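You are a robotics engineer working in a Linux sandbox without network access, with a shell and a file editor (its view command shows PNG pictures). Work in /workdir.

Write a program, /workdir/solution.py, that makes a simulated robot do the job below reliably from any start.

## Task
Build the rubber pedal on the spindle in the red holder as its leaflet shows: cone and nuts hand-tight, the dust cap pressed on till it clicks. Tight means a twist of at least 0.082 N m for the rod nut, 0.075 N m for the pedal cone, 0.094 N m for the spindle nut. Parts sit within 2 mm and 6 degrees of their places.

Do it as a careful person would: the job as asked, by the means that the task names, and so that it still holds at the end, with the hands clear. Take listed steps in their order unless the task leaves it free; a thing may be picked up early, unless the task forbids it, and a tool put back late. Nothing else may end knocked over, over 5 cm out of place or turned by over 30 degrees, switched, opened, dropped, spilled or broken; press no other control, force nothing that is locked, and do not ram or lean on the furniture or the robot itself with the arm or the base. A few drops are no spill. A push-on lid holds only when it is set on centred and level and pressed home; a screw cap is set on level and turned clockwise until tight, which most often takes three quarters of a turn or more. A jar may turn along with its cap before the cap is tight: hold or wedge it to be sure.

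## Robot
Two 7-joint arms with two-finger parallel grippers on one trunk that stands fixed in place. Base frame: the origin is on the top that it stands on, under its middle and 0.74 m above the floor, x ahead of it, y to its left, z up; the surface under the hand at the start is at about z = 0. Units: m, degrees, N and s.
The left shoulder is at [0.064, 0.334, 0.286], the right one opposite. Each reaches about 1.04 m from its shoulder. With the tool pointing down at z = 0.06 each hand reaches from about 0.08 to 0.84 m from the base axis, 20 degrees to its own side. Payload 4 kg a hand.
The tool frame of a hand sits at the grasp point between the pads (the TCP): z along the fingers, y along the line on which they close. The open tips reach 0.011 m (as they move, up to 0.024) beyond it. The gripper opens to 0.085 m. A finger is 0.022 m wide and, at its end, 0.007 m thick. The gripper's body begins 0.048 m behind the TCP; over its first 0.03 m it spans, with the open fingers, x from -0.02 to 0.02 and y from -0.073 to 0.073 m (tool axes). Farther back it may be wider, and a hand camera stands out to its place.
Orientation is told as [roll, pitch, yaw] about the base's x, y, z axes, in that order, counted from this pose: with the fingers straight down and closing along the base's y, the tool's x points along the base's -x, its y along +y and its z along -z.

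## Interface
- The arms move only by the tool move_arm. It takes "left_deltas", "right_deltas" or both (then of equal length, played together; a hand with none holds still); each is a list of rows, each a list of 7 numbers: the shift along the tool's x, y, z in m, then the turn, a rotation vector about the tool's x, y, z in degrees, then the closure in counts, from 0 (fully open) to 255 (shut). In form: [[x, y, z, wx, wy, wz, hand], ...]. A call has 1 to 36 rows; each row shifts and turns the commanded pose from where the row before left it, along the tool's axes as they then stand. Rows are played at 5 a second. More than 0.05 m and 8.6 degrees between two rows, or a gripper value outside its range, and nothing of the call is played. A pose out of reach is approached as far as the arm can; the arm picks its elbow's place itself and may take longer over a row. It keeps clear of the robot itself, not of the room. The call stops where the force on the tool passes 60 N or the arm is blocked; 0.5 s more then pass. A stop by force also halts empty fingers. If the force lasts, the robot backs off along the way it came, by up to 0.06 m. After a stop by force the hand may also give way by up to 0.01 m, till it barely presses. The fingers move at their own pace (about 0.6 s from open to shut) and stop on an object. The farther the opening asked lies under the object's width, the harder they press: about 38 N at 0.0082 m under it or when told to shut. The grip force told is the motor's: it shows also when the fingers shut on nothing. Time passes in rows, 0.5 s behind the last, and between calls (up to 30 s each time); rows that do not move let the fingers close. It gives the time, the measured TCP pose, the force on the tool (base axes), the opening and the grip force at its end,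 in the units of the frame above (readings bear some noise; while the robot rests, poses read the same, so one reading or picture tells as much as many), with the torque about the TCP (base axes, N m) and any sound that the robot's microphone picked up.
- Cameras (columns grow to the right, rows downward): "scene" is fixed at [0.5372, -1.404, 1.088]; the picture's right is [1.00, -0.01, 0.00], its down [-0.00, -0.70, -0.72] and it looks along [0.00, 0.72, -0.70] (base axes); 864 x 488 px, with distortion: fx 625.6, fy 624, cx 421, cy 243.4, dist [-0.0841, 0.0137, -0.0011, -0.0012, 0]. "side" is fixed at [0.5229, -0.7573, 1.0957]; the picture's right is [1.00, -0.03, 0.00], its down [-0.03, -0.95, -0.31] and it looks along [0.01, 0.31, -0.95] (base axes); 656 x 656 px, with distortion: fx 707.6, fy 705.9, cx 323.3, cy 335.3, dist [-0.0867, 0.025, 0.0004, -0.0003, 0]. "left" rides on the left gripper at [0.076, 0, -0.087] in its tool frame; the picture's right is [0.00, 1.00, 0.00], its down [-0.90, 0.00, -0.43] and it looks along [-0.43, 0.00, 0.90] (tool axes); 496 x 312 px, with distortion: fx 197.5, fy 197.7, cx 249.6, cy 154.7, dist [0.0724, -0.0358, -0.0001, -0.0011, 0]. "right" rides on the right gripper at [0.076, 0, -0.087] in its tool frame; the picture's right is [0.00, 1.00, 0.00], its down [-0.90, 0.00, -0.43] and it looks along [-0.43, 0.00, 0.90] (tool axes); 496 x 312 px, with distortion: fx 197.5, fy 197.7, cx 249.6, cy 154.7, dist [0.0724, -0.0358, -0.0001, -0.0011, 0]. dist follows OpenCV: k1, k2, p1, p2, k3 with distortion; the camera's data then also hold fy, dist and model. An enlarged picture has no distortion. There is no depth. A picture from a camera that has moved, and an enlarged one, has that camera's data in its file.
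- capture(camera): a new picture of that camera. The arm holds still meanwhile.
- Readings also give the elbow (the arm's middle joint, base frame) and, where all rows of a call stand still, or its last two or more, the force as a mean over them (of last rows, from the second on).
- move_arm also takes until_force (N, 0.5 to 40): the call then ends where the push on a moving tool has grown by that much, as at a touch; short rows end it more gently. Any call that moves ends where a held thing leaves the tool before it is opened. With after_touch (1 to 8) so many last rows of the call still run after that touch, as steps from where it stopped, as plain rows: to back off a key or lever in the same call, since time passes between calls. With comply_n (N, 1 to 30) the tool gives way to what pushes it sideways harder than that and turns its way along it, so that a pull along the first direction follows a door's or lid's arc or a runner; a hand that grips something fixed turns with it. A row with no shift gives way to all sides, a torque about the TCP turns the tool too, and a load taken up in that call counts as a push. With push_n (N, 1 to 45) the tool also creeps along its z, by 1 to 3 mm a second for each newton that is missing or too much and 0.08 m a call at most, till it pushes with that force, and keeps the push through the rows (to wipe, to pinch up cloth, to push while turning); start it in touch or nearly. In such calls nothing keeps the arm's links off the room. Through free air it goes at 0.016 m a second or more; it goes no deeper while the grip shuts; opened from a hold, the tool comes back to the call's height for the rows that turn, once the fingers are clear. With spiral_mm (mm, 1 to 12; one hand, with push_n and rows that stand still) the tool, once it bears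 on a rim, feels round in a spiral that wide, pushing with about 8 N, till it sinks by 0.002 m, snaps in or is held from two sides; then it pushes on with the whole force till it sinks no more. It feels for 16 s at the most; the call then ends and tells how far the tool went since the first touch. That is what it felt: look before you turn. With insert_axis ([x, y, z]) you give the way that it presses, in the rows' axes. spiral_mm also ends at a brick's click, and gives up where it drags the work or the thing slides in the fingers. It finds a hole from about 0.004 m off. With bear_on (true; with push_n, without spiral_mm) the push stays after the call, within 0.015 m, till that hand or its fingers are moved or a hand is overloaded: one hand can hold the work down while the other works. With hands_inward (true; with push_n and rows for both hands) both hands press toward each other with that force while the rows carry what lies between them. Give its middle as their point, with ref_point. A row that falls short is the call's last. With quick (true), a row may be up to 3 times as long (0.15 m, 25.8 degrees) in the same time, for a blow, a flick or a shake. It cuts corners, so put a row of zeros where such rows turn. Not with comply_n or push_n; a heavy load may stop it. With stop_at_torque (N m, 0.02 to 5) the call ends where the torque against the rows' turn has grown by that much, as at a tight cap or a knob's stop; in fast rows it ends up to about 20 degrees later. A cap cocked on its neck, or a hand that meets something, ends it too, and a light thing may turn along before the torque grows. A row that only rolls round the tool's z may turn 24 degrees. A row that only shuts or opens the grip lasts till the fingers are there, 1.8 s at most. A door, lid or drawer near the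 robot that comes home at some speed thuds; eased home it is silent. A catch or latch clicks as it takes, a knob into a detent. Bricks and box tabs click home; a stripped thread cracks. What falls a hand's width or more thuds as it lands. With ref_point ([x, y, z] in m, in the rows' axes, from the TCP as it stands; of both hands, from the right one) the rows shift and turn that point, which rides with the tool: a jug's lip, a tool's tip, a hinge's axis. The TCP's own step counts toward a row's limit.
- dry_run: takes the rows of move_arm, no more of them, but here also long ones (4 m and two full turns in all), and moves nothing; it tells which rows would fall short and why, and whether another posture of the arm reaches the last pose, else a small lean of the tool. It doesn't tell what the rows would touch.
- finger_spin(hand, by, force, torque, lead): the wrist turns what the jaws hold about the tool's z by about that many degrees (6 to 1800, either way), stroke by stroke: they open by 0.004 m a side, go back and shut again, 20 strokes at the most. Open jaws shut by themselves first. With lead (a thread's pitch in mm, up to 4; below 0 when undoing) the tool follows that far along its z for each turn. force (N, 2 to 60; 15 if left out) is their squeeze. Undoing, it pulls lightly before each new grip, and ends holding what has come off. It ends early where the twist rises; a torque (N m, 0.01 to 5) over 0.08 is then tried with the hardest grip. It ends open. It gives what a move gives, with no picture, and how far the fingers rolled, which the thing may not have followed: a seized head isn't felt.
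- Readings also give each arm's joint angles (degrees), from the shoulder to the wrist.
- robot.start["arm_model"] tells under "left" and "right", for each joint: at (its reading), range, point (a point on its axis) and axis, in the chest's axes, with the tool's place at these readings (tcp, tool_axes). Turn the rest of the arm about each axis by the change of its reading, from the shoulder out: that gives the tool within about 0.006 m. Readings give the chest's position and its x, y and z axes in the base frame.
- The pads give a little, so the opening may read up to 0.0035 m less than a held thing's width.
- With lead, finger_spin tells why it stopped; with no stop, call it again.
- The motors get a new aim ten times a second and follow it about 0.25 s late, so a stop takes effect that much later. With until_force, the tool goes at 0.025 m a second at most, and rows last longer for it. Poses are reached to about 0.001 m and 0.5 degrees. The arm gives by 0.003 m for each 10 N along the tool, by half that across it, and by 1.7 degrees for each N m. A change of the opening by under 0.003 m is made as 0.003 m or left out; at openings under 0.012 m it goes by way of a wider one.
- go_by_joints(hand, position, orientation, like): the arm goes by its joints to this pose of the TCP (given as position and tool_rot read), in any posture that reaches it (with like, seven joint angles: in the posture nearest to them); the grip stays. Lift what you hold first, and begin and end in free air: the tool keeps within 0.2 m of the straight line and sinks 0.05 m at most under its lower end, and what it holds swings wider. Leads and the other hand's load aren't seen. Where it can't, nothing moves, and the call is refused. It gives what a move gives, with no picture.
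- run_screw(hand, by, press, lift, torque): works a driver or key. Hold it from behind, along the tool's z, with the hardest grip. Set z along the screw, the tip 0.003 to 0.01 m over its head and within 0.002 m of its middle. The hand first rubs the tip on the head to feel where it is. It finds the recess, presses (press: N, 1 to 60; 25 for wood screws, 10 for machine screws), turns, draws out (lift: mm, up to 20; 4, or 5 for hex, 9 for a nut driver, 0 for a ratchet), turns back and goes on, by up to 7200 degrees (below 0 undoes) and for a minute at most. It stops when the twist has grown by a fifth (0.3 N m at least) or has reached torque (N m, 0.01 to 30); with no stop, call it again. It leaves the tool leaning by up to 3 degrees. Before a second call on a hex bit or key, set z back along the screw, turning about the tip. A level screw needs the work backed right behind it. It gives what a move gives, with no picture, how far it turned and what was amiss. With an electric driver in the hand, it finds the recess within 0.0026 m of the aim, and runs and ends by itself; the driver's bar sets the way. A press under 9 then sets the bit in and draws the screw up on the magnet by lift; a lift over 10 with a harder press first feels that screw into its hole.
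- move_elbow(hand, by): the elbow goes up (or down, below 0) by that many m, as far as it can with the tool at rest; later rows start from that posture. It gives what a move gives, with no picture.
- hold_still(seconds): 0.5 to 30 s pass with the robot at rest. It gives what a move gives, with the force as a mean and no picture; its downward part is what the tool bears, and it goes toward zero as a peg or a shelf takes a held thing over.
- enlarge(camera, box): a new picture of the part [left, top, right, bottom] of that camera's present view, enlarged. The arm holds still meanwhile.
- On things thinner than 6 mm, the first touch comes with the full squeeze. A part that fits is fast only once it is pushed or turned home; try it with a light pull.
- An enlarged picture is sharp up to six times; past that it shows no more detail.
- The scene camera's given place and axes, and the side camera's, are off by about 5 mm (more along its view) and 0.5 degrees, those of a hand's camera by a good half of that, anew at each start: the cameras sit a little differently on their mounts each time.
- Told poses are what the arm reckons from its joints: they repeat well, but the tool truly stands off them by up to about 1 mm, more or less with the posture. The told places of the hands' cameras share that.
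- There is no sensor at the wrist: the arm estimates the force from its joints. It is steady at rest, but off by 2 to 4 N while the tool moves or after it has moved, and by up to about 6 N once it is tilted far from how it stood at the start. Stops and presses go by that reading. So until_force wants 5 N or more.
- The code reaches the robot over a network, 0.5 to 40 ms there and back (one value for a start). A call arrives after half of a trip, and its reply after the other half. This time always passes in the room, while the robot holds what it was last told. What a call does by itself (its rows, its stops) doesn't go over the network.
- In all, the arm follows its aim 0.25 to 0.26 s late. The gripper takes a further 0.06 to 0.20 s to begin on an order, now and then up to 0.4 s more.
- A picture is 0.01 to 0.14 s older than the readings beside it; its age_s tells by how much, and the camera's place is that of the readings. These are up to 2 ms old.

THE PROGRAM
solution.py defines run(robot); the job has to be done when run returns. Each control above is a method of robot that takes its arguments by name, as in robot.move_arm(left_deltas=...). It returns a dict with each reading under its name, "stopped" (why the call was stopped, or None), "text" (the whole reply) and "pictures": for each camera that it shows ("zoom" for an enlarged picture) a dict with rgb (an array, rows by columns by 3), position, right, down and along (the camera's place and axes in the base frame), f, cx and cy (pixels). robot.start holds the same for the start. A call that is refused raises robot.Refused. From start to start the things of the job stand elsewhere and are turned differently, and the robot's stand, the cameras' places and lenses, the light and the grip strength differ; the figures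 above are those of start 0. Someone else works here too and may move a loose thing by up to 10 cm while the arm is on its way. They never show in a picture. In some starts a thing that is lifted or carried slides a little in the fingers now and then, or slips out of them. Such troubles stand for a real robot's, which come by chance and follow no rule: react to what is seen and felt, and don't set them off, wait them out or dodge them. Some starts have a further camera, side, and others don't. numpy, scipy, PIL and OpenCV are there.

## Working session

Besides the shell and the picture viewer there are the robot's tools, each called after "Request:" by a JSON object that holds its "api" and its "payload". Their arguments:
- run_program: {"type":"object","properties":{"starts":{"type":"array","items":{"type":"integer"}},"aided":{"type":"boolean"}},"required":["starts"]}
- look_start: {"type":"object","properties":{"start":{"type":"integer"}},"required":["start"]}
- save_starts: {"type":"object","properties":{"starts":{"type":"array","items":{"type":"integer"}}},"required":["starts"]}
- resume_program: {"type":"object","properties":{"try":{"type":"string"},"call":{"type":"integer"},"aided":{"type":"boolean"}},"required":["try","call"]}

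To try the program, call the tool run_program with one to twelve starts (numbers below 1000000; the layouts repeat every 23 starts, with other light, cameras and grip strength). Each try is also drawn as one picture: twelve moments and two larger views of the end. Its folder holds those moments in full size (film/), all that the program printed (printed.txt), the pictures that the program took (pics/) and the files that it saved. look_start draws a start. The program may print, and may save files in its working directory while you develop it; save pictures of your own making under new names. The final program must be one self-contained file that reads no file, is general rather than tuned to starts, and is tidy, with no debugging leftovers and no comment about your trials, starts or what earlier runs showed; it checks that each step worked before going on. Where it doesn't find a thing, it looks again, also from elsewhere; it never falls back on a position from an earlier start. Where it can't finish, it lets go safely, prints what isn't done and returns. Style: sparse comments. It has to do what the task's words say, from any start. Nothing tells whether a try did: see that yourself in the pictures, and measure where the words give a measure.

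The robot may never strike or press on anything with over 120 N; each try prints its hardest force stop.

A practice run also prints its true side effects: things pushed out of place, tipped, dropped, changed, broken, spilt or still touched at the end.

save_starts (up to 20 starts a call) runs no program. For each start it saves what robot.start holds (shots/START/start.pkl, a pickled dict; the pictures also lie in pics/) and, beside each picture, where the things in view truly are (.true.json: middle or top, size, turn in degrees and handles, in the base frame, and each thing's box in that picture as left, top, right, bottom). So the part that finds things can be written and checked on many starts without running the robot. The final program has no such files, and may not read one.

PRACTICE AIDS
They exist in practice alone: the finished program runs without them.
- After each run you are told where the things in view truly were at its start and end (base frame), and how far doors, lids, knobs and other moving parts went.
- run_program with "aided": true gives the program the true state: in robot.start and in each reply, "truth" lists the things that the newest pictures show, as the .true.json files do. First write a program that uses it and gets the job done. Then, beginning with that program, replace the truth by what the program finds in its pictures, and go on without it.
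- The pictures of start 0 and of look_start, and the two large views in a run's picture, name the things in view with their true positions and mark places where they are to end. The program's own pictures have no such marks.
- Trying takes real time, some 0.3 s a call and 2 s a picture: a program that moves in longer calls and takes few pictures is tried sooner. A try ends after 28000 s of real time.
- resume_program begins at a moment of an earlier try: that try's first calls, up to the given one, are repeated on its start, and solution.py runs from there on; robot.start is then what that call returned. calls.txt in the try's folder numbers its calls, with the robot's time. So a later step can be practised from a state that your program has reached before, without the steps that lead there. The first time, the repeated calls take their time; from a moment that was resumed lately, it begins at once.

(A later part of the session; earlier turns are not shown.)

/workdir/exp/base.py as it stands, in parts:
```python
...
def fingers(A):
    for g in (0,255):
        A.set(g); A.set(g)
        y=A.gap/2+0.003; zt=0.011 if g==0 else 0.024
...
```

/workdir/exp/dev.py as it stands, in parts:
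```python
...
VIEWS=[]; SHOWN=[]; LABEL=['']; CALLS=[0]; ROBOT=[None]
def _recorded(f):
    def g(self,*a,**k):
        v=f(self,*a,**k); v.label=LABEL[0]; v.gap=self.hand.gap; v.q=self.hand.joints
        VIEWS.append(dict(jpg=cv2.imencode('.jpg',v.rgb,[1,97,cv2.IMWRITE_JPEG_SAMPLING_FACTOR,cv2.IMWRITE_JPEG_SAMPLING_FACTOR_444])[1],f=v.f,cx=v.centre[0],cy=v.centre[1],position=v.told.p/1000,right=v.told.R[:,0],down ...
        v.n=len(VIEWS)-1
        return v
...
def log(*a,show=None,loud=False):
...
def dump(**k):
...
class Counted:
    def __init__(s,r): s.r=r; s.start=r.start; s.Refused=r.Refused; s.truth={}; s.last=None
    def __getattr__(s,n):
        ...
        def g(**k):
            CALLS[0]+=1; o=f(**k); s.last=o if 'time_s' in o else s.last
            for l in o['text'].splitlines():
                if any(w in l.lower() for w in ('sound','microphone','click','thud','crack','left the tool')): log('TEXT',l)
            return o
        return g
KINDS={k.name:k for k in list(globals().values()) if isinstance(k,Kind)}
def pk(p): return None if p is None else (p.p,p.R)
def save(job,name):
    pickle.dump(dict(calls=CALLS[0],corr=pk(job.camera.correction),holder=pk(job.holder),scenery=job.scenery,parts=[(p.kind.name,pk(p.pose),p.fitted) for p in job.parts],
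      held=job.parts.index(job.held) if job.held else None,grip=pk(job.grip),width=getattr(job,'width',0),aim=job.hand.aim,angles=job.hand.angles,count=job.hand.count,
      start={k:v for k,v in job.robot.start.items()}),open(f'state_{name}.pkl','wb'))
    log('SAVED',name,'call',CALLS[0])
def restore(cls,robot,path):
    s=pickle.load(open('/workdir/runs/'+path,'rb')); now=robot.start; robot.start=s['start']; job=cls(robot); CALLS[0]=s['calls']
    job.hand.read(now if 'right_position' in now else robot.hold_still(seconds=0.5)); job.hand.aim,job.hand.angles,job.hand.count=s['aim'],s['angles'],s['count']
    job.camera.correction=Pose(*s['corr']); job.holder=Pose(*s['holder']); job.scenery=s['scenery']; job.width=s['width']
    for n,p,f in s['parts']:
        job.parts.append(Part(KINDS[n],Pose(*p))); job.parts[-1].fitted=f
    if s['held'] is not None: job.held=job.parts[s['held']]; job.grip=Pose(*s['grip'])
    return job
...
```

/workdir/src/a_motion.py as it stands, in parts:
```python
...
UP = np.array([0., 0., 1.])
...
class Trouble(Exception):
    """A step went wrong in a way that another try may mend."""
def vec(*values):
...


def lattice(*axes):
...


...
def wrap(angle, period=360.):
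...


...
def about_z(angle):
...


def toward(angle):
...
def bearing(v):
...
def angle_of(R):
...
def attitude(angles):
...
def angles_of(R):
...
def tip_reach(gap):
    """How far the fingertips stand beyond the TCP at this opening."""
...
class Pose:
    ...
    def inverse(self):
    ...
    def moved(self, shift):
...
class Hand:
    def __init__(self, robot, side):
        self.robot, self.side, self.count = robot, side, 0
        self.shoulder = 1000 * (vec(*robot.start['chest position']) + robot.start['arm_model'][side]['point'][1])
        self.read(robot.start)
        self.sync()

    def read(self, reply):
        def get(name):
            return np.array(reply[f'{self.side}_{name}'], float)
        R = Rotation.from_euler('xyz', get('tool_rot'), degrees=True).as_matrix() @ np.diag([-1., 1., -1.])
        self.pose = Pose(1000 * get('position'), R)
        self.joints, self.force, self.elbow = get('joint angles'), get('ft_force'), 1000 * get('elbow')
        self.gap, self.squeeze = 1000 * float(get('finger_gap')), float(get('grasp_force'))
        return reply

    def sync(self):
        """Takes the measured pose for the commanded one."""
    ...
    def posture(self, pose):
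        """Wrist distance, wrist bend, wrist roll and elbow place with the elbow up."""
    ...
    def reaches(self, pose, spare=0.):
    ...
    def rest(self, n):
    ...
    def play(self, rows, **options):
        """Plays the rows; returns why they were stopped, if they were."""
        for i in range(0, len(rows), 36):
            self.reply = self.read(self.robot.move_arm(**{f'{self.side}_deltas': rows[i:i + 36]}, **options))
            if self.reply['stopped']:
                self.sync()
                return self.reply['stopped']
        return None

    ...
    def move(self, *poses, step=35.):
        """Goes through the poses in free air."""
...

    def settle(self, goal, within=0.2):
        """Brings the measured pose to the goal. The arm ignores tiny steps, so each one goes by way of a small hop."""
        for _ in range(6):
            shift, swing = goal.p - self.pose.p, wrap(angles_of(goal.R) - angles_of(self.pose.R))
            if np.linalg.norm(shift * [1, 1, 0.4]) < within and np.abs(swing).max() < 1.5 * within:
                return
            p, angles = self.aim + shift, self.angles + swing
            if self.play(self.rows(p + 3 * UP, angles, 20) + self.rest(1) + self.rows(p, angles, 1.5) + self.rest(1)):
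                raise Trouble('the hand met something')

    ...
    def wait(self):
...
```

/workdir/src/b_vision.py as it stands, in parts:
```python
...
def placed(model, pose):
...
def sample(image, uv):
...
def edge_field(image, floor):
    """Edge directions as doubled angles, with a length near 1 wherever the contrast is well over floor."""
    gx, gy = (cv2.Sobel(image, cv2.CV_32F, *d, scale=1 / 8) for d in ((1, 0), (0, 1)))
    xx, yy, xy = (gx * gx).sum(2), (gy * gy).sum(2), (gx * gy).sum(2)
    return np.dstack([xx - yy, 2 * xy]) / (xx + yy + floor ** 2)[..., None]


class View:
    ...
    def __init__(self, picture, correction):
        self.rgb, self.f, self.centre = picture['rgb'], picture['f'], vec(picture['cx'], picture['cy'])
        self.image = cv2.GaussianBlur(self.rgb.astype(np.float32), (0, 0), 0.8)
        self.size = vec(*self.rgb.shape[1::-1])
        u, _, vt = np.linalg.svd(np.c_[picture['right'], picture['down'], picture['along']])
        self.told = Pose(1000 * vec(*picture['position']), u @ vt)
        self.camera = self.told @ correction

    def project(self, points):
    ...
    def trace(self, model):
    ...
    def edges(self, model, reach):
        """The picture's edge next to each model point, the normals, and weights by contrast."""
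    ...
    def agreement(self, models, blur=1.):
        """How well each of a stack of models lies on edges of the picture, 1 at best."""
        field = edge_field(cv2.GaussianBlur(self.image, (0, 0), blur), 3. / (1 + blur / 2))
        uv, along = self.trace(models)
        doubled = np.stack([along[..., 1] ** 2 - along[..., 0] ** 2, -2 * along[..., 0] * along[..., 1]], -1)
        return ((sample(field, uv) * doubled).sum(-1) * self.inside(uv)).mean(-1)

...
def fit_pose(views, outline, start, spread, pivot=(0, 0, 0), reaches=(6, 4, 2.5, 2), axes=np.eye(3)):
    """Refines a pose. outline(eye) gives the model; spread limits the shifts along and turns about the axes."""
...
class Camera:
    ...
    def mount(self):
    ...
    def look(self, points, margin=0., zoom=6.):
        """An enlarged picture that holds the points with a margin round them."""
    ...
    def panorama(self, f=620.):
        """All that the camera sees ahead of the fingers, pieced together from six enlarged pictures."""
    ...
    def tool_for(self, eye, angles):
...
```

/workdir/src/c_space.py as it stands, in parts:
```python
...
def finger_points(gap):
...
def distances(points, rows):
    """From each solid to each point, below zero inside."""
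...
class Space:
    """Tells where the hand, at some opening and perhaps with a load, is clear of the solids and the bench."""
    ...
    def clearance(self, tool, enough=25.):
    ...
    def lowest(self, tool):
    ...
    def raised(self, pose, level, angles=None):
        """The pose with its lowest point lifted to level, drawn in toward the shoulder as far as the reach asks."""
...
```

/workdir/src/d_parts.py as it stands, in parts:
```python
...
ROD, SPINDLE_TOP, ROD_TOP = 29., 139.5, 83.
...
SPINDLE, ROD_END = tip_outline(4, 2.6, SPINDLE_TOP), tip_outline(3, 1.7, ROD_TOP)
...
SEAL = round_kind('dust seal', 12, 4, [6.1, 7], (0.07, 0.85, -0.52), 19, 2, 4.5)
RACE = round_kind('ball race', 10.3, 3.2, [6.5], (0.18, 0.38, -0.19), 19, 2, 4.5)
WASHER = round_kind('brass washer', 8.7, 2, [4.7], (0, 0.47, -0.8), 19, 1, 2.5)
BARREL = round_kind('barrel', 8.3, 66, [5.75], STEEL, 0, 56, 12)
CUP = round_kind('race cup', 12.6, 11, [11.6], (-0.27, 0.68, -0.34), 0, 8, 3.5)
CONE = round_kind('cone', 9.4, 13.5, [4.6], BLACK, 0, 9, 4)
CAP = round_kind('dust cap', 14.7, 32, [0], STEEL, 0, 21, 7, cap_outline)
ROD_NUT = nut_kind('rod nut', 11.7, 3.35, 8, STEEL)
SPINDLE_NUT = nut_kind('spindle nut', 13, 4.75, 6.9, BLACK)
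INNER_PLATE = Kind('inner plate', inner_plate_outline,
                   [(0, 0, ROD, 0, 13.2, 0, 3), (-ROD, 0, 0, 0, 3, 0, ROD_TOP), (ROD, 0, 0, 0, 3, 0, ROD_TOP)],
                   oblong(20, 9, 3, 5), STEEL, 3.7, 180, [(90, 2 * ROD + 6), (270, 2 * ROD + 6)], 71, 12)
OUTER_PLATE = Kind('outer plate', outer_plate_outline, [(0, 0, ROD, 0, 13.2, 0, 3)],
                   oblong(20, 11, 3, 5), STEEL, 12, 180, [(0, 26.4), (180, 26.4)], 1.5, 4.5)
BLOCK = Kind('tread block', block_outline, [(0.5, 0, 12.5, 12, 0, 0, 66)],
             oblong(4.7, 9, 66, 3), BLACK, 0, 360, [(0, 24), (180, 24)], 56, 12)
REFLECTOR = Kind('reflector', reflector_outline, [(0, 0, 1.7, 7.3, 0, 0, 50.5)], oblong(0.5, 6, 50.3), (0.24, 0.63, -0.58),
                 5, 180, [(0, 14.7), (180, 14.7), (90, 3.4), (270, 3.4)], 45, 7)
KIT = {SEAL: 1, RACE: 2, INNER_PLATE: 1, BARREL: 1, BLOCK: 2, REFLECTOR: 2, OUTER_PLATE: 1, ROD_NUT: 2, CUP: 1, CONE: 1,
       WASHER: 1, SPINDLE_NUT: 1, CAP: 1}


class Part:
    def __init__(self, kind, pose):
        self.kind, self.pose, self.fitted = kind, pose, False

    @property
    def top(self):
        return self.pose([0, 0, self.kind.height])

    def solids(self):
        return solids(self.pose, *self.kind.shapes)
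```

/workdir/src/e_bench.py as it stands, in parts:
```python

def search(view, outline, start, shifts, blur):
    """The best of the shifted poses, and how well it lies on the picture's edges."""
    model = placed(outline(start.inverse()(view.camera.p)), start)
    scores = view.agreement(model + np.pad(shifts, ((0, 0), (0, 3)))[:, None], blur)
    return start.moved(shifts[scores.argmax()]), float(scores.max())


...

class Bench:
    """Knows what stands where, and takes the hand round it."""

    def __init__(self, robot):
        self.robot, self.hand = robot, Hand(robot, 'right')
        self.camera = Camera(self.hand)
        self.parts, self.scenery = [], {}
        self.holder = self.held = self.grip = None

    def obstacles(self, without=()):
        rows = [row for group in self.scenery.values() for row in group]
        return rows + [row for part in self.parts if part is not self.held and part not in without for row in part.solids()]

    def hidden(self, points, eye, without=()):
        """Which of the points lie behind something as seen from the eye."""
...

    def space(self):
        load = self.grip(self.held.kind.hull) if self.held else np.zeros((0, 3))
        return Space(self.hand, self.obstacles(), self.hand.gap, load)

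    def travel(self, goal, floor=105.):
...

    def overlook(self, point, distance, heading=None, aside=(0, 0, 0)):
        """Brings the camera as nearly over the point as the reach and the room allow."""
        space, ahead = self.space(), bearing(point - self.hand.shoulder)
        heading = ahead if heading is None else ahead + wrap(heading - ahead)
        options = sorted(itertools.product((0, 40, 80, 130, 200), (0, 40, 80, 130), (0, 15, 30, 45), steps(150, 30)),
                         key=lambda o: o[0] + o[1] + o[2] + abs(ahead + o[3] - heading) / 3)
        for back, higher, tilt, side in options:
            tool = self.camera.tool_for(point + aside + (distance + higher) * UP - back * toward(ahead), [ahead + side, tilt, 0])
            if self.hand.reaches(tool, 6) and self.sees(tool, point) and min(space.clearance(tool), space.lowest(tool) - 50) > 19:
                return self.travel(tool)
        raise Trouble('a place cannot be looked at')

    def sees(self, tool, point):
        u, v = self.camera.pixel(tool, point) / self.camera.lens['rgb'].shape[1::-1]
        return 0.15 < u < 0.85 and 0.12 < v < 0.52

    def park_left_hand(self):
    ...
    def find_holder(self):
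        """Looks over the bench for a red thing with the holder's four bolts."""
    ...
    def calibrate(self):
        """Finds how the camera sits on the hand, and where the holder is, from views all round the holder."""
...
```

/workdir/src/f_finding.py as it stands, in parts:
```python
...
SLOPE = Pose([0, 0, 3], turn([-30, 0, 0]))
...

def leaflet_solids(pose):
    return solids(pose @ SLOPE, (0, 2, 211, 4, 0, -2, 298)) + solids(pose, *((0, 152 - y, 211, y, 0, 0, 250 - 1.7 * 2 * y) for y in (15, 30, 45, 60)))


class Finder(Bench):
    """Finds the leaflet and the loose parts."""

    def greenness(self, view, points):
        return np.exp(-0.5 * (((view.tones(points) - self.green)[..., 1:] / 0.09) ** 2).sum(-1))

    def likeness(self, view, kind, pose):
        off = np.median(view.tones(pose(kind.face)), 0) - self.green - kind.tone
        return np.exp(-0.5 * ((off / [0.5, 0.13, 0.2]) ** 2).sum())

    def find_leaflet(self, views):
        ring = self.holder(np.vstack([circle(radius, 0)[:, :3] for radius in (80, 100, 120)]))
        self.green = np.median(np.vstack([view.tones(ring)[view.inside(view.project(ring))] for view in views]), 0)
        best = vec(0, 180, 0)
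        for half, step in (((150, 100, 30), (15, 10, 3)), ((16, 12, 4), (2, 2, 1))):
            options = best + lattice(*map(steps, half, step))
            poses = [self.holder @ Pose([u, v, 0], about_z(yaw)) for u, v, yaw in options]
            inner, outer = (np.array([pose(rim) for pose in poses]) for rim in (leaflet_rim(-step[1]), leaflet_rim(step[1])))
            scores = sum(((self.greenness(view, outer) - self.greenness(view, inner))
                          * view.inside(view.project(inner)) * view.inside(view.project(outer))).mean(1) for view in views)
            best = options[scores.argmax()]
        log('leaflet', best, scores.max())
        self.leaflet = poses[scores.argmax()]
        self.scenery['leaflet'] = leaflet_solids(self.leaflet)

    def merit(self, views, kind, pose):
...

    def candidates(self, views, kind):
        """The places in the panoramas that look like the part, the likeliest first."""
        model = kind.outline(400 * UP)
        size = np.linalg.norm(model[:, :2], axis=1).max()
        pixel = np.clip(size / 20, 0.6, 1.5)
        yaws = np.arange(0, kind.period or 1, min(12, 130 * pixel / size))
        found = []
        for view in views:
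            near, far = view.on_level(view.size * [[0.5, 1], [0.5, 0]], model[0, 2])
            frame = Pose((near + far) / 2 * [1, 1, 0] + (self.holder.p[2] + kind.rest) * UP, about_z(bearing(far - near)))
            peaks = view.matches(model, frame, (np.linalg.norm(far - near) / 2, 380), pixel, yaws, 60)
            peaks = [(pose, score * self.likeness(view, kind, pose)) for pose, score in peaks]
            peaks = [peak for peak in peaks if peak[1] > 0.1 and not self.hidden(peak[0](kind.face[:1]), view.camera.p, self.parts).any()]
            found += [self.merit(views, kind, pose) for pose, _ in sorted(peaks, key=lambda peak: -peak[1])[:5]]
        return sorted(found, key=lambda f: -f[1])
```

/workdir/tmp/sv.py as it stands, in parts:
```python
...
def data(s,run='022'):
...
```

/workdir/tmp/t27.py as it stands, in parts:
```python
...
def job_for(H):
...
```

```bash
cd /workdir && python3 - <<'E'
s=open('src/a_motion.py').read()
s=s.replace("self.robot, self.side, self.count = robot, side, 0","self.robot, self.side, self.count, self.heard = robot, side, 0, ''")
s=s.replace("""float(get('grasp_force'))
""","""float(get('grasp_force'))
        self.heard += str(reply.get('heard') or '')
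""")
s=s.replace("""            self.reply = self.read(self.robot.move_arm(**{f'{self.side}_deltas': rows[i:i + 36]}, **options))
            if self.reply['stopped']:
                self.sync()
                return self.reply['stopped']
""","""            reply = self.read(self.robot.move_arm(**{f'{self.side}_deltas': rows[i:i + 36]}, **options))
            if reply['stopped']:
                self.sync()
                return reply['stopped']
""")
s=s.replace("def settle(self, goal, within=0.2):","def settle(self, goal, within=0.3):").replace("        for _ in range(6):\n            shift, swing = goal.p","        for _ in range(5):\n            shift, swing = goal.p")
open('src/a_motion.py','w').write(s)

s=open('src/b_vision.py').read()
s=s.replace("xx, yy, xy = (gx * gx).sum(2), (gy * gy).sum(2), (gx * gy).sum(2)","xx, yy, xy = (cv2.transform(product, np.ones((1, 3))) for product in (gx * gx, gy * gy, gx * gy))")
s=s.replace("        self.camera = self.told @ correction\n","        self.camera, self.fields = self.told @ correction, {}\n")
s=s.replace("""        field = edge_field(cv2.GaussianBlur(self.image, (0, 0), blur), 3. / (1 + blur / 2))
        uv, along = self.trace(models)""","""        if blur not in self.fields:
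            self.fields[blur] = edge_field(cv2.GaussianBlur(self.image, (0, 0), blur), 3. / (1 + blur / 2))
        uv, along = self.trace(models)""").replace("sample(field, uv) * doubled","sample(self.fields[blur], uv) * doubled")
open('src/b_vision.py','w').write(s)

s=open('src/d_parts.py').read()
a=s.index("class Part:")
s=s[:a]+'''PEG = [(0, 0, 0, 0, 32, -19, -10), (0, 0, 0, 0, 4, -10, 5)]
SUPPORTS = {SEAL: PEG, RACE: PEG, WASHER: PEG, REFLECTOR: [(0, 0, 26, 19, 0, -5, 17)],
            OUTER_PLATE: [(x, 0, 4, 22, 0, -12, -0.5) for x in (-15.7, 15.7)]}


class Part:
    def __init__(self, kind, pose):
        self.kind, self.fitted, self.support = kind, False, []
        self.lay(pose)

    def lay(self, pose):
        """Notes where the part lies loose. Its stand, if it is on one, stays there once the part is taken."""
        self.pose = pose
        if pose.p[2] > self.kind.rest - 3:
            self.support = solids(pose, *SUPPORTS.get(self.kind, ()))

    @property
    def top(self):
        return self.pose([0, 0, self.kind.height])

    def solids(self):
        return solids(self.pose, *self.kind.shapes)
'''
s=s.replace("       WASHER: 1, SPINDLE_NUT: 1, CAP: 1}\n\n\n","       WASHER: 1, SPINDLE_NUT: 1, CAP: 1}\n")
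open('src/d_parts.py','w').write(s)

s=open('src/e_bench.py').read()
a=s.index("def search("); b=s.index("class Bench")
s=s[:a]+'''def search(view, outline, starts, shifts, blur):
    """The best of the poses under any of the shifts, and how well it lies on the picture's edges."""
    found = []
    for start in starts:
        model = placed(outline(start.inverse()(view.camera.p)), start)
        scores = view.agreement(model + np.pad(shifts, ((0, 0), (0, 3)))[:, None], blur)
        found.append((start.moved(shifts[scores.argmax()]), float(scores.max())))
    return max(found, key=lambda f: f[1])


def spot(view, outline, start, half, spread, turns=(0,)):
    """Finds a thing that stands within half of where it is expected; returns its pose and the share of it on edges."""
    pixel = np.linalg.norm(view.camera.p - start.p) / view.f
    step = max(2 * pixel, half / 16)
    starts = [Pose(start.p, start.R @ about_z(angle)) for angle in turns]
    pose, _ = search(view, outline, starts, lattice(steps(half, step), steps(half, step), [0]), 0.7 * step / pixel)
    return fit_pose([view], outline, pose, spread, reaches=(4, 3, 2.5, 2))


'''+s[b:]
s=s.replace("""        rows = [row for group in self.scenery.values() for row in group]
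""","""        rows = [row for group in [*self.scenery.values(), *(part.support for part in self.parts)] for row in group]
""")
s=s.replace("    def space(self):",'''    def visible(self, outline, pose, without):
        """The outline of a thing near pose, less what other things hide of it."""
        def trimmed(eye):
            model = outline(eye)
            shown = ~self.hidden(pose(model[:, :3]), pose(eye), without)
            return model[shown] if shown.sum() > 11 else model
        return trimmed

    def space(self):''')
a=s.index("    def overlook("); b=s.index("    def sees(")
s=s[:a]+'''    def overlook(self, point, distance, heading=None, aside=(0, 0, 0), without=()):
        """Brings the camera as nearly over the point as the reach and the room allow."""
        space, ahead = self.space(), bearing(point - self.hand.shoulder)
        heading = ahead if heading is None else ahead + wrap(heading - ahead)
        options = sorted(itertools.product((0, 40, 80, 130, 200), (0, 45, -45), (0, 40, 80, 130), (0, 15, 30, 45), steps(150, 30)),
                         key=lambda o: o[0] + abs(o[1]) / 9 + o[2] + o[3] + abs(ahead + o[4] - heading) / 3)
        for back, way, higher, tilt, side in options:
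            eye = point + aside + (distance + higher) * UP - back * toward(ahead + way)
            tool = self.camera.tool_for(eye, [ahead + side, tilt, 0])
            if self.hand.reaches(tool, 6) and self.sees(tool, point) and min(space.clearance(tool), space.lowest(tool) - 50) > 19:
                if not self.hidden(point[None], eye, without)[0]:
                    return self.travel(tool)
        raise Trouble('a place cannot be looked at')

'''+s[b:]
open('src/e_bench.py','w').write(s)

s=open('src/f_finding.py').read()
a=s.index("def leaflet_solids"); b=s.index("class Finder")
s=s[:a]+'''def leaflet_solids(pose):
    back = [(0, 150 - y, 211, y, 0, 0, 258 - 3.46 * y) for y in (15, 30, 45, 60, 72)]
    return solids(pose @ SLOPE, (0, 2, 211, 4, 0, -2, 298)) + solids(pose, *back)


STATIONS = [(200, -40, 15, 20), (40, -80, 15, 10), (80, -160, 90, 10), (80, 0, 90, 20), (-280, -120, 60, 10),
            (-320, 70, 45, 20), (-340, 30, 0, 10)]


'''+s[b:]
s=s.replace("""        self.leaflet = poses[scores.argmax()]
        self.scenery['leaflet'] = leaflet_solids(self.leaflet)
""","""        if scores.max() < 0.5:
            raise Trouble('the leaflet was not found')
        leaflet = poses[scores.argmax()]
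        self.scenery['leaflet'] = leaflet_solids(leaflet) + solids(leaflet, (0, 400, 900, 200, 0, 0, 1200))
""")
s=s.replace("def candidates(self, views, kind):","def candidates(self, views, kind, rest):").replace("(self.holder.p[2] + kind.rest) * UP","(self.holder.p[2] + rest) * UP")
s+='''
    def survey(self, shift=(0, 0, 0)):
        """Panoramas of the whole bench, from stations in the holder's frame: x, y, heading and tilt."""
        views = []
        self.hand.grip(85)
        for x, y, heading, tilt in STATIONS:
            tool = self.camera.tool_for(self.holder(vec(x, y, 420) + shift), [self.holder.yaw + heading, tilt, 0])
            if self.hand.reaches(tool) and self.space().clearance(tool) > 20:
                self.travel(tool)
                views.append(self.camera.panorama())
        return views

    def gather(self, views, wanted):
        """Adds parts to the known ones until there are as many of each kind as wanted, the surest first."""
        found = [(kind, pose, merit - max(0, np.linalg.norm(pose.p - self.holder.p) - 330) / 1000)
                 for kind in set(wanted) for pose, merit in self.candidates(views, kind, kind.rest)]
        for kind, pose, merit in sorted(found, key=lambda f: -f[2]):
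            if merit > 0.3 and kind in wanted and self.vacant(kind, pose):
                log('found', kind.name, pose.p, pose.yaw, merit)
                self.parts.append(Part(kind, pose))
                wanted.remove(kind)

    def vacant(self, kind, pose):
        rows = self.scenery['holder'] + [row for part in self.parts for row in part.solids()]
        footprints = np.array(rows)
        footprints[:, 14] = 200
        return distances(pose(kind.face), footprints).min() > 0 and not any(
            kind is other and np.linalg.norm(pose.p - place) < 5 for other, place in self.rejected)

    def take_stock(self):
        wanted = [kind for kind, count in KIT.items() for _ in range(count)]
        for shift in ((0, 0, 0), (-50, -40, -50), (40, -30, -30)):
            views = self.survey(shift)
            if 'leaflet' not in self.scenery:
                self.find_leaflet(views)
            self.gather(views, wanted)
            if not wanted:
                return
        raise Trouble('not found: ' + ', '.join(kind.name for kind in wanted))

    def find_again(self, part):
        """Looks for a part that is not where it was: first round that place, then all over the bench."""
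        kind, place = part.kind, part.pose.p * [1, 1, 0]
        self.parts.remove(part)
        self.hand.grip(85)
        wanted, views = [kind], []
        for aside in (-60, 60):
            self.overlook(place + aside * toward(bearing(place - self.hand.shoulder)), 370, aside=-70 * toward(bearing(place - self.hand.shoulder)), without=self.parts)
            views.append(self.camera.panorama())
        self.gather(views, wanted)
        for shift in ((0, 0, 0), (-50, -40, -50)):
            if wanted:
                self.gather(self.survey(shift), wanted)
        if wanted:
            raise Trouble(f'the {kind.name} was not found again')
        return self.parts[-1]
'''
s=s.replace('''    """Finds the leaflet and the loose parts."""
''','''    """Finds the leaflet and the loose parts."""

    def __init__(self, robot):
        super().__init__(robot)
        self.green, self.rejected = None, []
''')
open('src/f_finding.py','w').write(s)
E
cat > src/g_handling.py <<'E'


def grip_for(kind, heading, width, tilt, roll=0.):
    """The part's pose in the tool's frame. Of a tilted pad only the lower corner reaches the part."""
    s, c = np.sin(np.radians(tilt)), np.cos(np.radians(tilt))
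    if kind.depth < 22 * s:
        x, back = kind.depth / (2 * s) - 11, kind.depth / (2 * c)
    else:
        x, back = 0., (kind.depth - 11 * s) / c
    R = attitude([heading, tilt, roll])
    return Pose(kind.pinch * UP - R @ [x, 0, tip_reach(width) - back], R).inverse()


class Place:
    """Where a part goes: its seat, the height at which it meets its guide, and the guide's outline and pose."""

    def __init__(self, seat, entry, outline, guide):
        self.seat, self.entry, self.outline, self.guide = seat, entry, outline, guide


class Handler(Finder):
    """Picks parts up and brings them over their places."""

    def sight(self, part, heading):
        """Measures a loose part from above; returns the view if it is there."""
        kind = part.kind
        self.overlook(part.top, 185, heading, without=[part])
        view = self.camera.look(part.pose(kind.hull), 12)
        turns = [a + b for a in (range(0, 360, 90) if kind is BLOCK else [0]) for b in steps(6 * bool(kind.period), 6)]
        outline = self.visible(kind.outline, part.pose, [part])
        pose, share = spot(view, outline, part.pose, 8, [1, 1, 0.3, 0, 0, 3 * bool(kind.period)], turns)
        log('sight', kind.name, pose.p, pose.yaw, share, self.likeness(view, kind, pose), show=(view, outline, pose))
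        if share > 0.45 and self.likeness(view, kind, pose) > 0.1:
            part.lay(pose)
            return view
        return None

    def seatings(self, kind, grip, width, seat):
        """The ways to hold the part at its seat: cost, the part's pose, and how far above it the hand must let go."""
        space, options = Space(self.hand, self.obstacles(), width + 6), []
        for yaw in np.arange(0, 360, kind.period or 15):
            pose = seat @ Pose([0, 0, 0], about_z(yaw))
            tool = pose @ grip.inverse()
            if not (self.hand.reaches(tool, 4) and self.hand.reaches(tool.moved((160 - seat.p[2]) * UP), 4)):
                continue
            for above in (0, 2, 4, 6, 9, 12, 15, 18, 22, 26, 30, 35, 40, 45):
                room = space.clearance(tool.moved(above * UP))
                if room > 1.5:
                    twist = abs(self.hand.posture(tool)[2])
                    options.append((2 * above + 3 * max(0, 4 - room) + twist / 15 + max(0, twist - 120) / 3, pose, above))
                    break
        return sorted(options, key=lambda o: o[0])

    def plan_grip(self, part, seat):
        """The best way to take the part: its pose in the tool's frame, and the width between the pads."""
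        kind, options = part.kind, []
        for (heading, width), tilt, roll in itertools.product(kind.holds, range(0, 55, 5), (0, -4, 4, -8, 8, -12, 12)):
            grip = grip_for(kind, heading, width, tilt, roll)
            tool = part.pose @ grip.inverse()
            if (roll == 0 or kind is OUTER_PLATE) and self.hand.reaches(tool, 3) and self.hand.reaches(tool.moved(30 * UP), 3):
                twist = abs(self.hand.posture(tool)[2])
                cost = tilt / 2 + 8 * abs(roll) + twist / 20 + max(0, twist - 130) / 3 + 40 * (width < 6)
                options.append((cost, grip, width, tool, (heading * bool(kind.period), tilt, roll)))
        best, spaces, seated = (np.inf,), {}, {}
        for cost, grip, width, tool, key in sorted(options, key=lambda o: o[0]):
            if cost >= best[0]:
                break
            if key not in seated:
                seated[key] = min((o[0] for o in self.seatings(kind, grip, width, seat)), default=np.inf)
            cost += seated[key]
            if cost < best[0]:
                space = spaces.setdefault(width, Space(self.hand, self.obstacles([part]), width + 11))
                room = min(space.clearance(tool), 2 * space.clearance(tool.moved(30 * UP)) - 4)
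                blind = self.hidden(part.pose(kind.face[::3]), tool(self.camera.mount.p) + 18 * UP, [part]).mean()
                cost += 4 * max(0, 9 - room) + 15 * blind if room > 1 else np.inf
                best = min(best, (cost, grip, width, room), key=lambda o: o[0])
        if best[0] == np.inf:
            raise Trouble(f'the {kind.name} cannot be reached')
        log('grip', kind.name, best[0], angles_of((part.pose @ best[1].inverse()).R), best[2], 'room', best[3])
        return best[1:3]

    def fetch(self, kind, seat):
        """Takes up the nearest loose part of the kind."""
        part = min((part for part in self.parts if part.kind is kind and not part.fitted),
                   key=lambda part: np.linalg.norm(part.pose.p - self.hand.shoulder))
        for _ in range(4):
            above = self.sight(part, None)
            if above:
                return self.pick(part, seat, above)
            self.rejected.append((kind, part.pose.p))
            part = self.find_again(part)
        raise Trouble(f'the {kind.name} was not found again')

    def pick(self, part, seat, above):
        hand, kind = self.hand, part.kind
        grip, width = self.plan_grip(part, seat)
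        hand.grip(width + 11)
        lift = (kind.height - kind.pinch + kind.depth + 10) * UP
        self.travel((part.pose @ grip.inverse()).moved(lift))
        view = self.camera.look(part.pose(kind.hull), 5)
        outline = self.visible(kind.outline, part.pose, [part])
        near, share = spot(view, outline, part.pose, 2, [1, 1, 0.3, 0, 0, 2 * bool(kind.period)])
        log('hover', near.p - part.pose.p, share, show=(view, outline, near))
        if share < 0.3:
            raise Trouble(f'the {kind.name} has been moved')
        start = Pose((near.p + part.pose.p) / 2, near.R)
        part.pose, share = fit_pose([above, view], outline, start, [1, 1, 1, 0, 0, 2 * bool(kind.period)])
        log('both', part.pose.p, part.pose.yaw, share)
        tool = part.pose @ grip.inverse()
        hand.settle(tool.moved(lift), 0.5)
        for _ in range(2):
            if not hand.shift(tool.p - hand.pose.p, 3, until_force=8):
                break
        log('at', tool.inverse()(hand.pose.p))
        if np.linalg.norm(hand.pose.p - tool.p) > 2.2:
            raise Trouble(f'the hand met something on its way to the {kind.name}')
        before = hand.pose
        hand.grip(max(width - 10, 0))
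        log('gap', hand.gap, hand.squeeze, hand.force)
        self.width = width
        if not self.holding():
            raise Trouble(f'the {kind.name} was not gripped')
        self.held, self.grip = part, before.inverse() @ part.pose
        self.grip.p[1] -= self.grip(kind.pinch * UP)[1]
        hand.shift((35 if kind is REFLECTOR else 14) * UP, 3)
        self.check_grip()

    def holding(self):
        return max(self.width - 4.5, 1.2) < self.hand.gap < self.width + 2.5

    def check_grip(self):
        """Measures how the part sits in the fingers."""
        hand, kind = self.hand, self.held.kind
        if not self.holding():
            raise Trouble(f'the {kind.name} has slipped out')
        view = self.camera.look((hand.pose @ self.grip)(kind.hull), 5)
        pivot, axes = kind.pinch * UP, hand.pose.R
        pose, score = search(view, kind.outline, [hand.pose @ self.grip], lattice(steps(1.5, 0.25), steps(0.5, 0.25), [0]) @ axes.T, 2.)
        pose, share = fit_pose([view], kind.outline, pose, [1, 0.4, 0.02, 0.3, 0.3, 0.7], pivot, (4, 3, 2.5, 2), axes)
        loose, _ = fit_pose([view], kind.outline, pose, [3, 0.4, 3, 0.3, 2, 0.7], pivot, (4, 3, 2.5, 2), axes)
        grip = hand.pose.inverse() @ pose
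        log('held', grip(pivot) - self.grip(pivot), Rotation.from_matrix(grip.R @ self.grip.R.T).as_rotvec(degrees=True), score, share, hand.gap, 'loose', (hand.pose.inverse() @ loose)(pivot) - grip(pivot), angle_of(loose.R.T @ pose.R), show=(view, kind.outline, pose))
        self.grip = grip

    def bring(self, place):
        """Holds the part just over its guide. Returns its pose at the seat, and how far above that to let go."""
        hand, kind = self.hand, self.held.kind
        options = self.seatings(kind, self.grip, self.width, place.seat)
        if not options:
            raise Trouble(f'the {kind.name} cannot be set on as it is held')
        _, pose, above = options[0]
        log('seat', angles_of((pose @ self.grip.inverse()).R), above)
        points = place.guide(place.outline(300 * UP)[:, :3])
        self.travel(self.lookout((pose @ self.grip.inverse()).R, points))
        view = self.camera.look(points, 5)
        seen, share = spot(view, place.outline, place.guide, 2.5, [1, 1, 0.3, 0, 0, 2 * (kind in (OUTER_PLATE, REFLECTOR))])
        log('target', seen.p - place.guide.p, wrap(seen.yaw - place.guide.yaw), share, show=(view, place.outline, seen))
        if share > 0.4:
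            pose = seen @ place.guide.inverse() @ pose
        hover = pose.moved((self.holder.p[2] + place.entry + 5 - pose.p[2]) * UP)
        self.travel((hover @ self.grip.inverse()).moved(6 * UP))
        self.check_grip()
        hand.settle(hover @ self.grip.inverse())
        log('settled', (hand.pose @ self.grip).p - hover.p)
        return pose, above

    def lookout(self, R, points):
        """A pose of the tool from which the camera sees the points past the load, as steeply as may be."""
        space, middle = self.space(), points.mean(0)
        load = self.grip(self.held.kind.hull)
        blind = self.camera.pixel(Pose([0, 0, 0]), np.vstack([load, finger_points(self.hand.gap)]))
        heading = angles_of(R)[0]
        for out, aside, up in sorted(lattice(range(0, 130, 10), (0, -25, 25, -50, 50), range(125, 290, 15)),
                                     key=lambda o: np.hypot(o[0], o[1]) + o[2] / 4):
            eye = middle + about_z(heading) @ [out, aside, up]
            tool = Pose(eye - R @ self.camera.mount.p, R)
            uv = self.camera.pixel(tool, points[::4])
            if uv[:, 1].min() > 12 and np.linalg.norm(uv[:, None] - blind, axis=2).min() > 10:
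                if self.hand.reaches(tool, 2) and space.clearance(tool) > 15 and space.lowest(tool) > 105:
                    return tool
        raise Trouble('the pedal cannot be seen past the part')

    def height(self):
        return (self.hand.pose @ self.grip).p[2] - self.holder.p[2]

    def sink(self, z, step=1.):
        """Lowers the held part to the height z; tells whether it got there."""
        for _ in range(4):
            before = self.height()
            stopped = self.hand.shift((z - before) * UP, step, until_force=8)
            log('sink', z, '->', (self.hand.pose @ self.grip).p - self.holder.p, self.hand.force, stopped)
            if not self.holding():
                raise Trouble(f'the {self.held.kind.name} has slipped out')
            if not stopped or before - self.height() < 2 or self.height() < z + 1.5:
                break
        return self.height() < z + 1.8

    def enter(self, z, depth):
        """Threads the part on at the height z, feeling round a little if it stands on the guide's end."""
        hand = self.hand
        start, angles = hand.aim, hand.angles
        for offset in ((0, 0), (1.5, 0), (-1.5, 0), (0, 1.5), (0, -1.5), (3, 0), (-3, 0)):
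            if any(offset):
                hand.play(hand.rows(start + about_z(angles[0]) @ [*offset, 0], angles, 3) + hand.rest(1))
            if self.sink(z - depth) or self.height() < z - 3:
                return
        raise Trouble(f'the {self.held.kind.name} does not go on')

    def let_go(self):
        self.hand.grip(self.width + 6)
        self.held.pose, self.held = self.hand.pose @ self.grip, None
        self.rise()

    def rise(self):
        """Draws the hand straight up until it is clear of the pedal."""
        tool = self.space().raised(self.hand.pose, 160.)
        self.hand.shift((tool.p[2] - self.hand.pose.p[2]) * UP, 8)
E
cat > src/h_building.py <<'E'


TWIST = 0.16
THREAD_STARTS = {ROD_NUT: 116., CONE: 117.5, SPINDLE_NUT: 135.8}


class Builder(Handler):
    """Takes the leaflet's steps, and checks each one."""

    def fitted(self, kind):
        return [part for part in self.parts if part.kind is kind and part.fitted]

    def on_spindle(self, z):
        return Place(self.holder.moved(z * UP), SPINDLE_TOP, SPINDLE, self.holder)

    def on_rod(self, side, z):
        plate = self.fitted(INNER_PLATE)[0].pose
        out = self.holder.R @ about_z(side)
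        rod = max((plate([x, 0, 0]) for x in (-ROD, ROD)), key=lambda foot: foot @ out[:, 0])
        return Place(Pose([*rod[:2], self.holder.p[2] + z], out), 38 + ROD_TOP, ROD_END, Pose(rod, out))

    def in_slot(self, side):
        block = max((part.pose for part in self.fitted(BLOCK)), key=lambda pose: pose.p @ toward(self.holder.yaw + side))
        return Place(block @ Pose([9.2, 0, 15]), 107, block_top_outline, block)

    def over_rods(self):
        plate = self.fitted(INNER_PLATE)[0].pose
        return Place(plate.moved(69 * UP), SPINDLE_TOP, rods_outline, plate)

    def steps(self):
        """Each step: the kind of part, what gives its place, and what sets it there."""
        sides = (0, 180)
        return [(SEAL, lambda: self.on_spindle(30), self.slide_on),
                (RACE, lambda: self.on_spindle(34), self.slide_on),
                (INNER_PLATE, lambda: self.on_spindle(38), self.slide_on),
                (BARREL, lambda: self.on_spindle(41), self.slide_on),
                *((BLOCK, lambda side=side: self.on_rod(side, 41), self.slide_on) for side in sides),
                *((REFLECTOR, lambda side=side: self.in_slot(side), self.slot_in) for side in sides),
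                (OUTER_PLATE, self.over_rods, self.lay_on),
                *((ROD_NUT, lambda side=side: self.on_rod(side, 110), self.screw_on) for side in sides),
                (CUP, lambda: self.on_spindle(107), self.slide_on),
                (RACE, lambda: self.on_spindle(112.7), self.slide_on),
                (CONE, lambda: self.on_spindle(114.7), self.screw_on),
                (WASHER, lambda: self.on_spindle(128.2), self.slide_on),
                (SPINDLE_NUT, lambda: self.on_spindle(130.2), self.screw_on),
                (CAP, lambda: self.on_spindle(112), self.press_on)]

    def seat(self, z, above):
        """Lowers the threaded part and lets it go; if it hangs short of its seat, it is worked in first."""
        hand = self.hand
        if self.height() > z + above + 8:
            self.sink(z + above + 4, 3)
        self.sink(z + above - 2 * (above == 0))
        if self.height() > z + above + 1.8:
            middle = hand.aim - 2 * UP
            hand.play([row for a in range(0, 721, 45) for row in hand.rows(middle + 1.3 * toward(a), hand.angles, 5)]
                      + hand.rows(middle, hand.angles, 5), until_force=12)
            self.sink(z + above - 2 * (above == 0))
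        self.let_go()

    def slide_on(self, place):
        pose, above = self.bring(place)
        self.enter(place.entry, min(6, place.entry - (pose.p - self.holder.p)[2] - above))
        self.seat((pose.p - self.holder.p)[2], above)
        return pose

    def slot_in(self, place):
        """The reflector comes down outside the slot's back and is then drawn in behind the lips."""
        pose, above = self.bring(place)
        out = place.guide.R[:, 0]
        self.sink(105)
        self.hand.shift(-2 * out, 1)
        self.sink(99)
        if self.height() > 101.5:
            raise Trouble('the reflector does not go in')
        self.hand.shift(out - UP, 1)
        self.sink(56 + above, 2)
        self.let_go()
        return pose.moved(-out)

    def lay_on(self, place):
        pose, above = self.bring(place)
        self.sink(127, 3)
        self.hand.settle(pose.moved(18 * UP) @ self.grip.inverse())
        self.enter(38 + ROD_TOP, 6)
        self.seat(107, above)
        return pose

    def screw_on(self, place):
        part, start = self.held, THREAD_STARTS[self.held.kind]
        pose, above = self.bring(place)
        seat = (pose.p - self.holder.p)[2]
        self.enter(place.entry, min(6, place.entry - start + 1))
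        self.seat(max(start, seat + above), 0)
        self.tighten(part, pose, start - seat)
        return pose

    def tighten(self, part, pose, turns):
        """Runs the part down its thread, of 1 mm a turn, with the hand upright, till it is tight."""
        hand, kind = self.hand, part.kind
        ahead = bearing(pose.p - hand.shoulder)
        heading, width = min(kind.holds, key=lambda hold: abs(wrap(pose.yaw + hold[0] - ahead - 45)))
        tool = pose @ grip_for(kind, heading, width, 0).inverse()
        hand.grip(width + 8)
        self.travel(tool.moved((turns + 14) * UP))
        hand.settle(tool.moved((turns + 14) * UP))
        start, angles, rolled, stops = hand.aim - 14 * UP, hand.angles, 0., 0
        for _ in range(int(turns) + 6):
            hand.play(hand.rows(start - min(rolled / 360, turns) * UP, angles, 3) + hand.rest(1))
            reply = hand.read(self.robot.finger_spin(hand=hand.side, by=720, lead=1., torque=TWIST))
            hand.sync()
            log('spin', reply['fingers rolled'], reply['strokes'], reply['stopped'], hand.pose.p - tool.p, hand.angles - angles, hand.gap)
            rolled += reply['fingers rolled']
            stops = stops + 1 if 'torque' in str(reply['stopped']) else 0
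            if stops == 2:
                break
        hand.play(hand.rows(hand.aim + 2 * UP, vec(hand.angles[0], 0, 0), 3))
        self.rise()
        if stops < 2:
            raise Trouble(f'the {kind.name} does not come tight')

    def press_on(self, place):
        hand = self.hand
        pose, above = self.bring(place)
        hand.heard = ''
        self.enter(118, 5) if self.sink(123, 3) else None
        self.seat(113, 0)
        hand.grip(0)
        tool = Pose(pose.p + (CAP.height + tip_reach(0) + 8) * UP, attitude([bearing(pose.p - hand.shoulder), 0, 0]))
        self.travel(tool)
        for force in (22, 38):
            if 'snap' not in hand.heard and 'click' not in hand.heard:
                hand.shift(-(tool.p[2] - hand.aim[2] + 25) * UP, 1, until_force=force)
                log('press', hand.force, hand.pose.p - tool.p, hand.heard)
                hand.move(tool)
        self.rise()
        if 'snap' not in hand.heard and 'click' not in hand.heard:
            raise Trouble('the dust cap did not click')
        return pose

    def inspect(self, part, seat):
        """Measures a part on the pedal, from above and aslant; tells whether it sits at its seat."""
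        kind, views = part.kind, []
        part.pose = seat
        self.hand.grip(85)
        for aside in (0, -95):
            self.overlook(seat.p * [1, 1, 0] + 150 * UP, 130, self.holder.yaw + 90 * (aside > 0) + 45, aside * self.holder.R[:, 1], self.parts)
            views.append(self.camera.look(np.vstack([seat(kind.hull), part.top + 12 * UP]), 6))
        outline = self.visible(rods_outline if kind is INNER_PLATE else kind.outline, seat, [part])
        turning = 3 * bool(kind.period)
        pose, _ = spot(views[0], outline, seat, 3, [1, 1, 0, 0, 0, turning], steps(30 if kind.period == 60 else 2 * turning, 6))
        pose, _ = search(views[1], outline, [pose], lattice([0], [0], np.arange(-3, 14, 0.4)), 1.5)
        pose, share = fit_pose(views, outline, pose, [1, 1, 2, 0, 0, turning])
        off = pose.p - seat.p
        log('inspect', kind.name, off, wrap(pose.yaw - seat.yaw), share, show=(views[0], outline, pose))
        log('inspect2', show=(views[1], outline, pose))
        part.pose = Pose([*pose.p[:2], seat.p[2]], pose.R)
        return share > 0.3 and np.linalg.norm(off[:2]) < 2.5 and abs(off[2]) < 2

    def take_step(self, kind, place, action):
        if not self.held:
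            self.fetch(kind, place.seat)
        part = self.held
        pose = action(place)
        part.fitted = True
        if not self.inspect(part, pose):
            log('INSPECT FAILED', kind.name, loud=True)

    def recover(self):
        self.hand.wait()
        self.hand.sync()
        if self.held and not self.holding():
            self.held.pose, self.held = Pose((self.hand.pose @ self.grip).p * [1, 1, 0]), None
        if not self.held:
            self.hand.grip(self.hand.gap + 6)
        self.rise()
E
python3 - <<'E'
s=open('/workdir/exp/dev.py').read()
s=s.replace("parts=[(p.kind.name,pk(p.pose),p.fitted) for p in job.parts],","parts=[(p.kind.name,pk(p.pose),p.fitted,p.support) for p in job.parts],green=job.green,")
s=s.replace("""    for n,p,f in s['parts']:
        job.parts.append(Part(KINDS[n],Pose(*p))); job.parts[-1].fitted=f""","""    job.green=s['green']
    for n,p,f,sup in s['parts']:
        job.parts.append(Part(KINDS[n],Pose(*p))); job.parts[-1].fitted=f; job.parts[-1].support=sup""")
s=s.replace("""            for l in o['text'].splitlines():
                if any(w in l.lower() for w in ('sound','microphone','click','thud','crack','left the tool')): log('TEXT',l)
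""","""            if o.get('heard'): log('HEARD',o['heard'])
            if o.get('stopped') and n!='finger_spin' and 'push on the tool' not in o['stopped']: log('STOPPED',n,o['stopped'])
            if 'truth' in o and n=='enlarge':
                for t in o['truth']: s.truth.setdefault(t['name'],[]).append((CALLS[0],t['centre'],t['yaw'],t['tilt']))
                if VIEWS is not None: s.seen=o['truth']
""")
s=s.replace("v.n=len(VIEWS)-1","v.n=len(VIEWS)-1; VIEWS[-1]['truth']=getattr(self.hand.robot,'seen',None) if 'seen' in self.hand.robot.__dict__ else None; VIEWS[-1]['call']=CALLS[0]")
s=s.replace("s.truth={}; s.last=None","s.truth={}; s.last=None; ROBOT[0]=s")
open('/workdir/exp/dev.py','w').write(s)
E
cat > exp/full.py <<'E'
RESUME=None
def run(robot):
    import traceback
    robot=Counted(robot); job=restore(Builder,robot,RESUME) if RESUME else Builder(robot)
    try:
        if not RESUME:
            job.park_left_hand(); job.find_holder(); job.calibrate()
            log('cal',job.camera.correction.p,job.holder.p,job.holder.yaw); LABEL[0]='pano'
            job.take_stock(); save(job,'0')
        for i,(kind,place,action) in enumerate(job.steps()):
            if i<sum(p.fitted for p in job.parts): continue
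            LABEL[0]=f'{i} {kind.name}'; log('=== STEP',i,kind.name,time.process_time())
            for attempt in range(3):
                try: job.take_step(kind,place(),action); break
                except Trouble as e: log('TROUBLE',i,e,loud=True); job.recover()
            else: break
            save(job,i+1)
    except Exception as e: log('CRASH',traceback.format_exc(),loud=True)
    finally: dump(truth=robot.truth,holder=pk(job.holder))
E
./dv.sh full && cat > tmp/t29.py <<'E'
from tmp.t27 import *
for s in eval(sys.argv[1]):
    V,H,T=data(s); j=job_for(H); j.rejected=[]; t=time.time(); j.find_leaflet(V)
    wanted=[k for k,c in KIT.items() for _ in range(c)]; j.gather(V,wanted)
    e=[(min([np.linalg.norm((p.pose.p-q.pose.p)[:2]) for q in T if q.kind is p.kind],default=0),p.kind.name) for p in j.parts]
    print(s,f'{time.time()-t:.0f}s','missing',[k.name for k in wanted],max(e))
E
(./py tmp/t29.py "[1,2,3,8,11]" > tmp/o1.txt 2>&1 &  ./py tmp/t29.py "[4,5,6,15,18]" > tmp/o2.txt 2>&1; wait); cat tmp/o1.txt tmp/o2.txt
```

```text
1 28s missing [] (np.float64(2.3048306948819977), 'outer plate')
2 29s missing [] (np.float64(2.101136346588667), 'cone')
3 30s missing [] (np.float64(2.177824984160845), 'race cup')
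8 30s missing [] (np.float64(2.6369852391224993), 'reflector')
11 28s missing [] (np.float64(1.2528330847463043), 'tread block')
4 28s missing [] (np.float64(1.910300972501405), 'spindle nut')
5 29s missing [] (np.float64(2.9749425363287587), 'inner plate')
6 30s missing [] (np.float64(2.687305894289598), 'barrel')
15 30s missing ['reflector'] (np.float64(1.7224851957553322), 'dust seal')
18 29s missing [] (np.float64(2.391778278691828), 'inner plate')
```

Request:
{"api": "run_program", "payload": {"starts": [0], "aided": true}}

```text
start 0: the program ran to its end; ended at 405 s after 283 calls; force stops 0; side effects: none; picture: runs/023_start0/film.png
truly, at the start (base frame, m): dust seal middle [0.404, -0.333, 0.021], turned -36.0 degrees; pedal ball race middle [0.438, -0.358, 0.021], turned -36.0 degrees; inner plate middle [0.521, -0.26, 0.043], turned -55.0 degrees; pedal barrel middle [0.567, -0.233, 0.033], turned -3.0 degrees; tread block middle [0.587, -0.174, 0.033], turned 4.0 degrees; tread block middle [0.635, -0.262, 0.033], turned 73.0 degrees; pedal reflector middle [0.748, -0.331, 0.031], turned -46.0 degrees; pedal reflector middle [0.783, -0.366, 0.031], turned -46.0 degrees; outer plate middle [0.863, -0.455, 0.014], turned -45.0 degrees; race cup middle [0.703, -0.356, 0.005], turned -46.0 degrees; pedal ball race middle [0.472, -0.382, 0.021], turned -36.0 degrees; brass washer middle [0.506, -0.407, 0.02], turned -36.0 degrees; rod nut middle [0.488, -0.534, 0.004], turned 63.0 degrees; rod nut middle [0.842, -0.503, 0.004], turned 98.0 degrees; pedal cone middle [0.836, -0.632, 0.007], turned -120.0 degrees; spindle nut middle [0.74, -0.51, 0.004], turned -163.0 degrees
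truly, at the end (base frame, m): dust seal middle [0.658, -0.389, 0.032], turned -172.0 degrees; pedal ball race middle [0.658, -0.389, 0.036], turned 54.0 degrees; inner plate middle [0.657, -0.389, 0.077], turned -46.0 degrees; pedal barrel middle [0.658, -0.389, 0.074], turned -34.0 degrees; tread block middle [0.678, -0.41, 0.074], turned -46.0 degrees; tread block middle [0.637, -0.367, 0.074], turned 135.0 degrees; pedal reflector middle [0.748, -0.331, 0.031], turned -46.0 degrees; pedal reflector middle [0.783, -0.366, 0.031], turned -46.0 degrees; outer plate middle [0.863, -0.455, 0.014], turned -45.0 degrees; race cup middle [0.703, -0.356, 0.005], turned -46.0 degrees; pedal ball race middle [0.472, -0.382, 0.021], turned -36.0 degrees; brass washer middle [0.506, -0.407, 0.02], turned -36.0 degrees; rod nut middle [0.488, -0.534, 0.004], turned 63.0 degrees; rod nut middle [0.842, -0.503, 0.004], turned 98.0 degrees; pedal cone middle [0.836, -0.632, 0.007], turned -120.0 degrees; spindle nut middle [0.74, -0.51, 0.004], turned -163.0 degrees
TROUBLE 6 a place cannot be looked at
TROUBLE 6 a place cannot be looked at
CRASH Traceback (most recent call last):
  File "solution.py", line 1449, in run
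    try: job.take_step(kind,place(),action); break
         ~~~~~~~~~~~~~^^^^^^^^^^^^^^^^^^^^^
  File "solution.py", line 1355, in take_step
    self.fetch(kind, place.seat)
    ~~~~~~~~~~^^^^^^^^^^^^^^^^^^
  File "solution.py", line 1060, in fetch
    part = min((part for part in self.parts if part.kind is kind and not part.fitted),
               key=lambda part: np.linalg.norm(part.pose.p - self.hand.shoulder))
ValueError: min() iterable argument is empty
```

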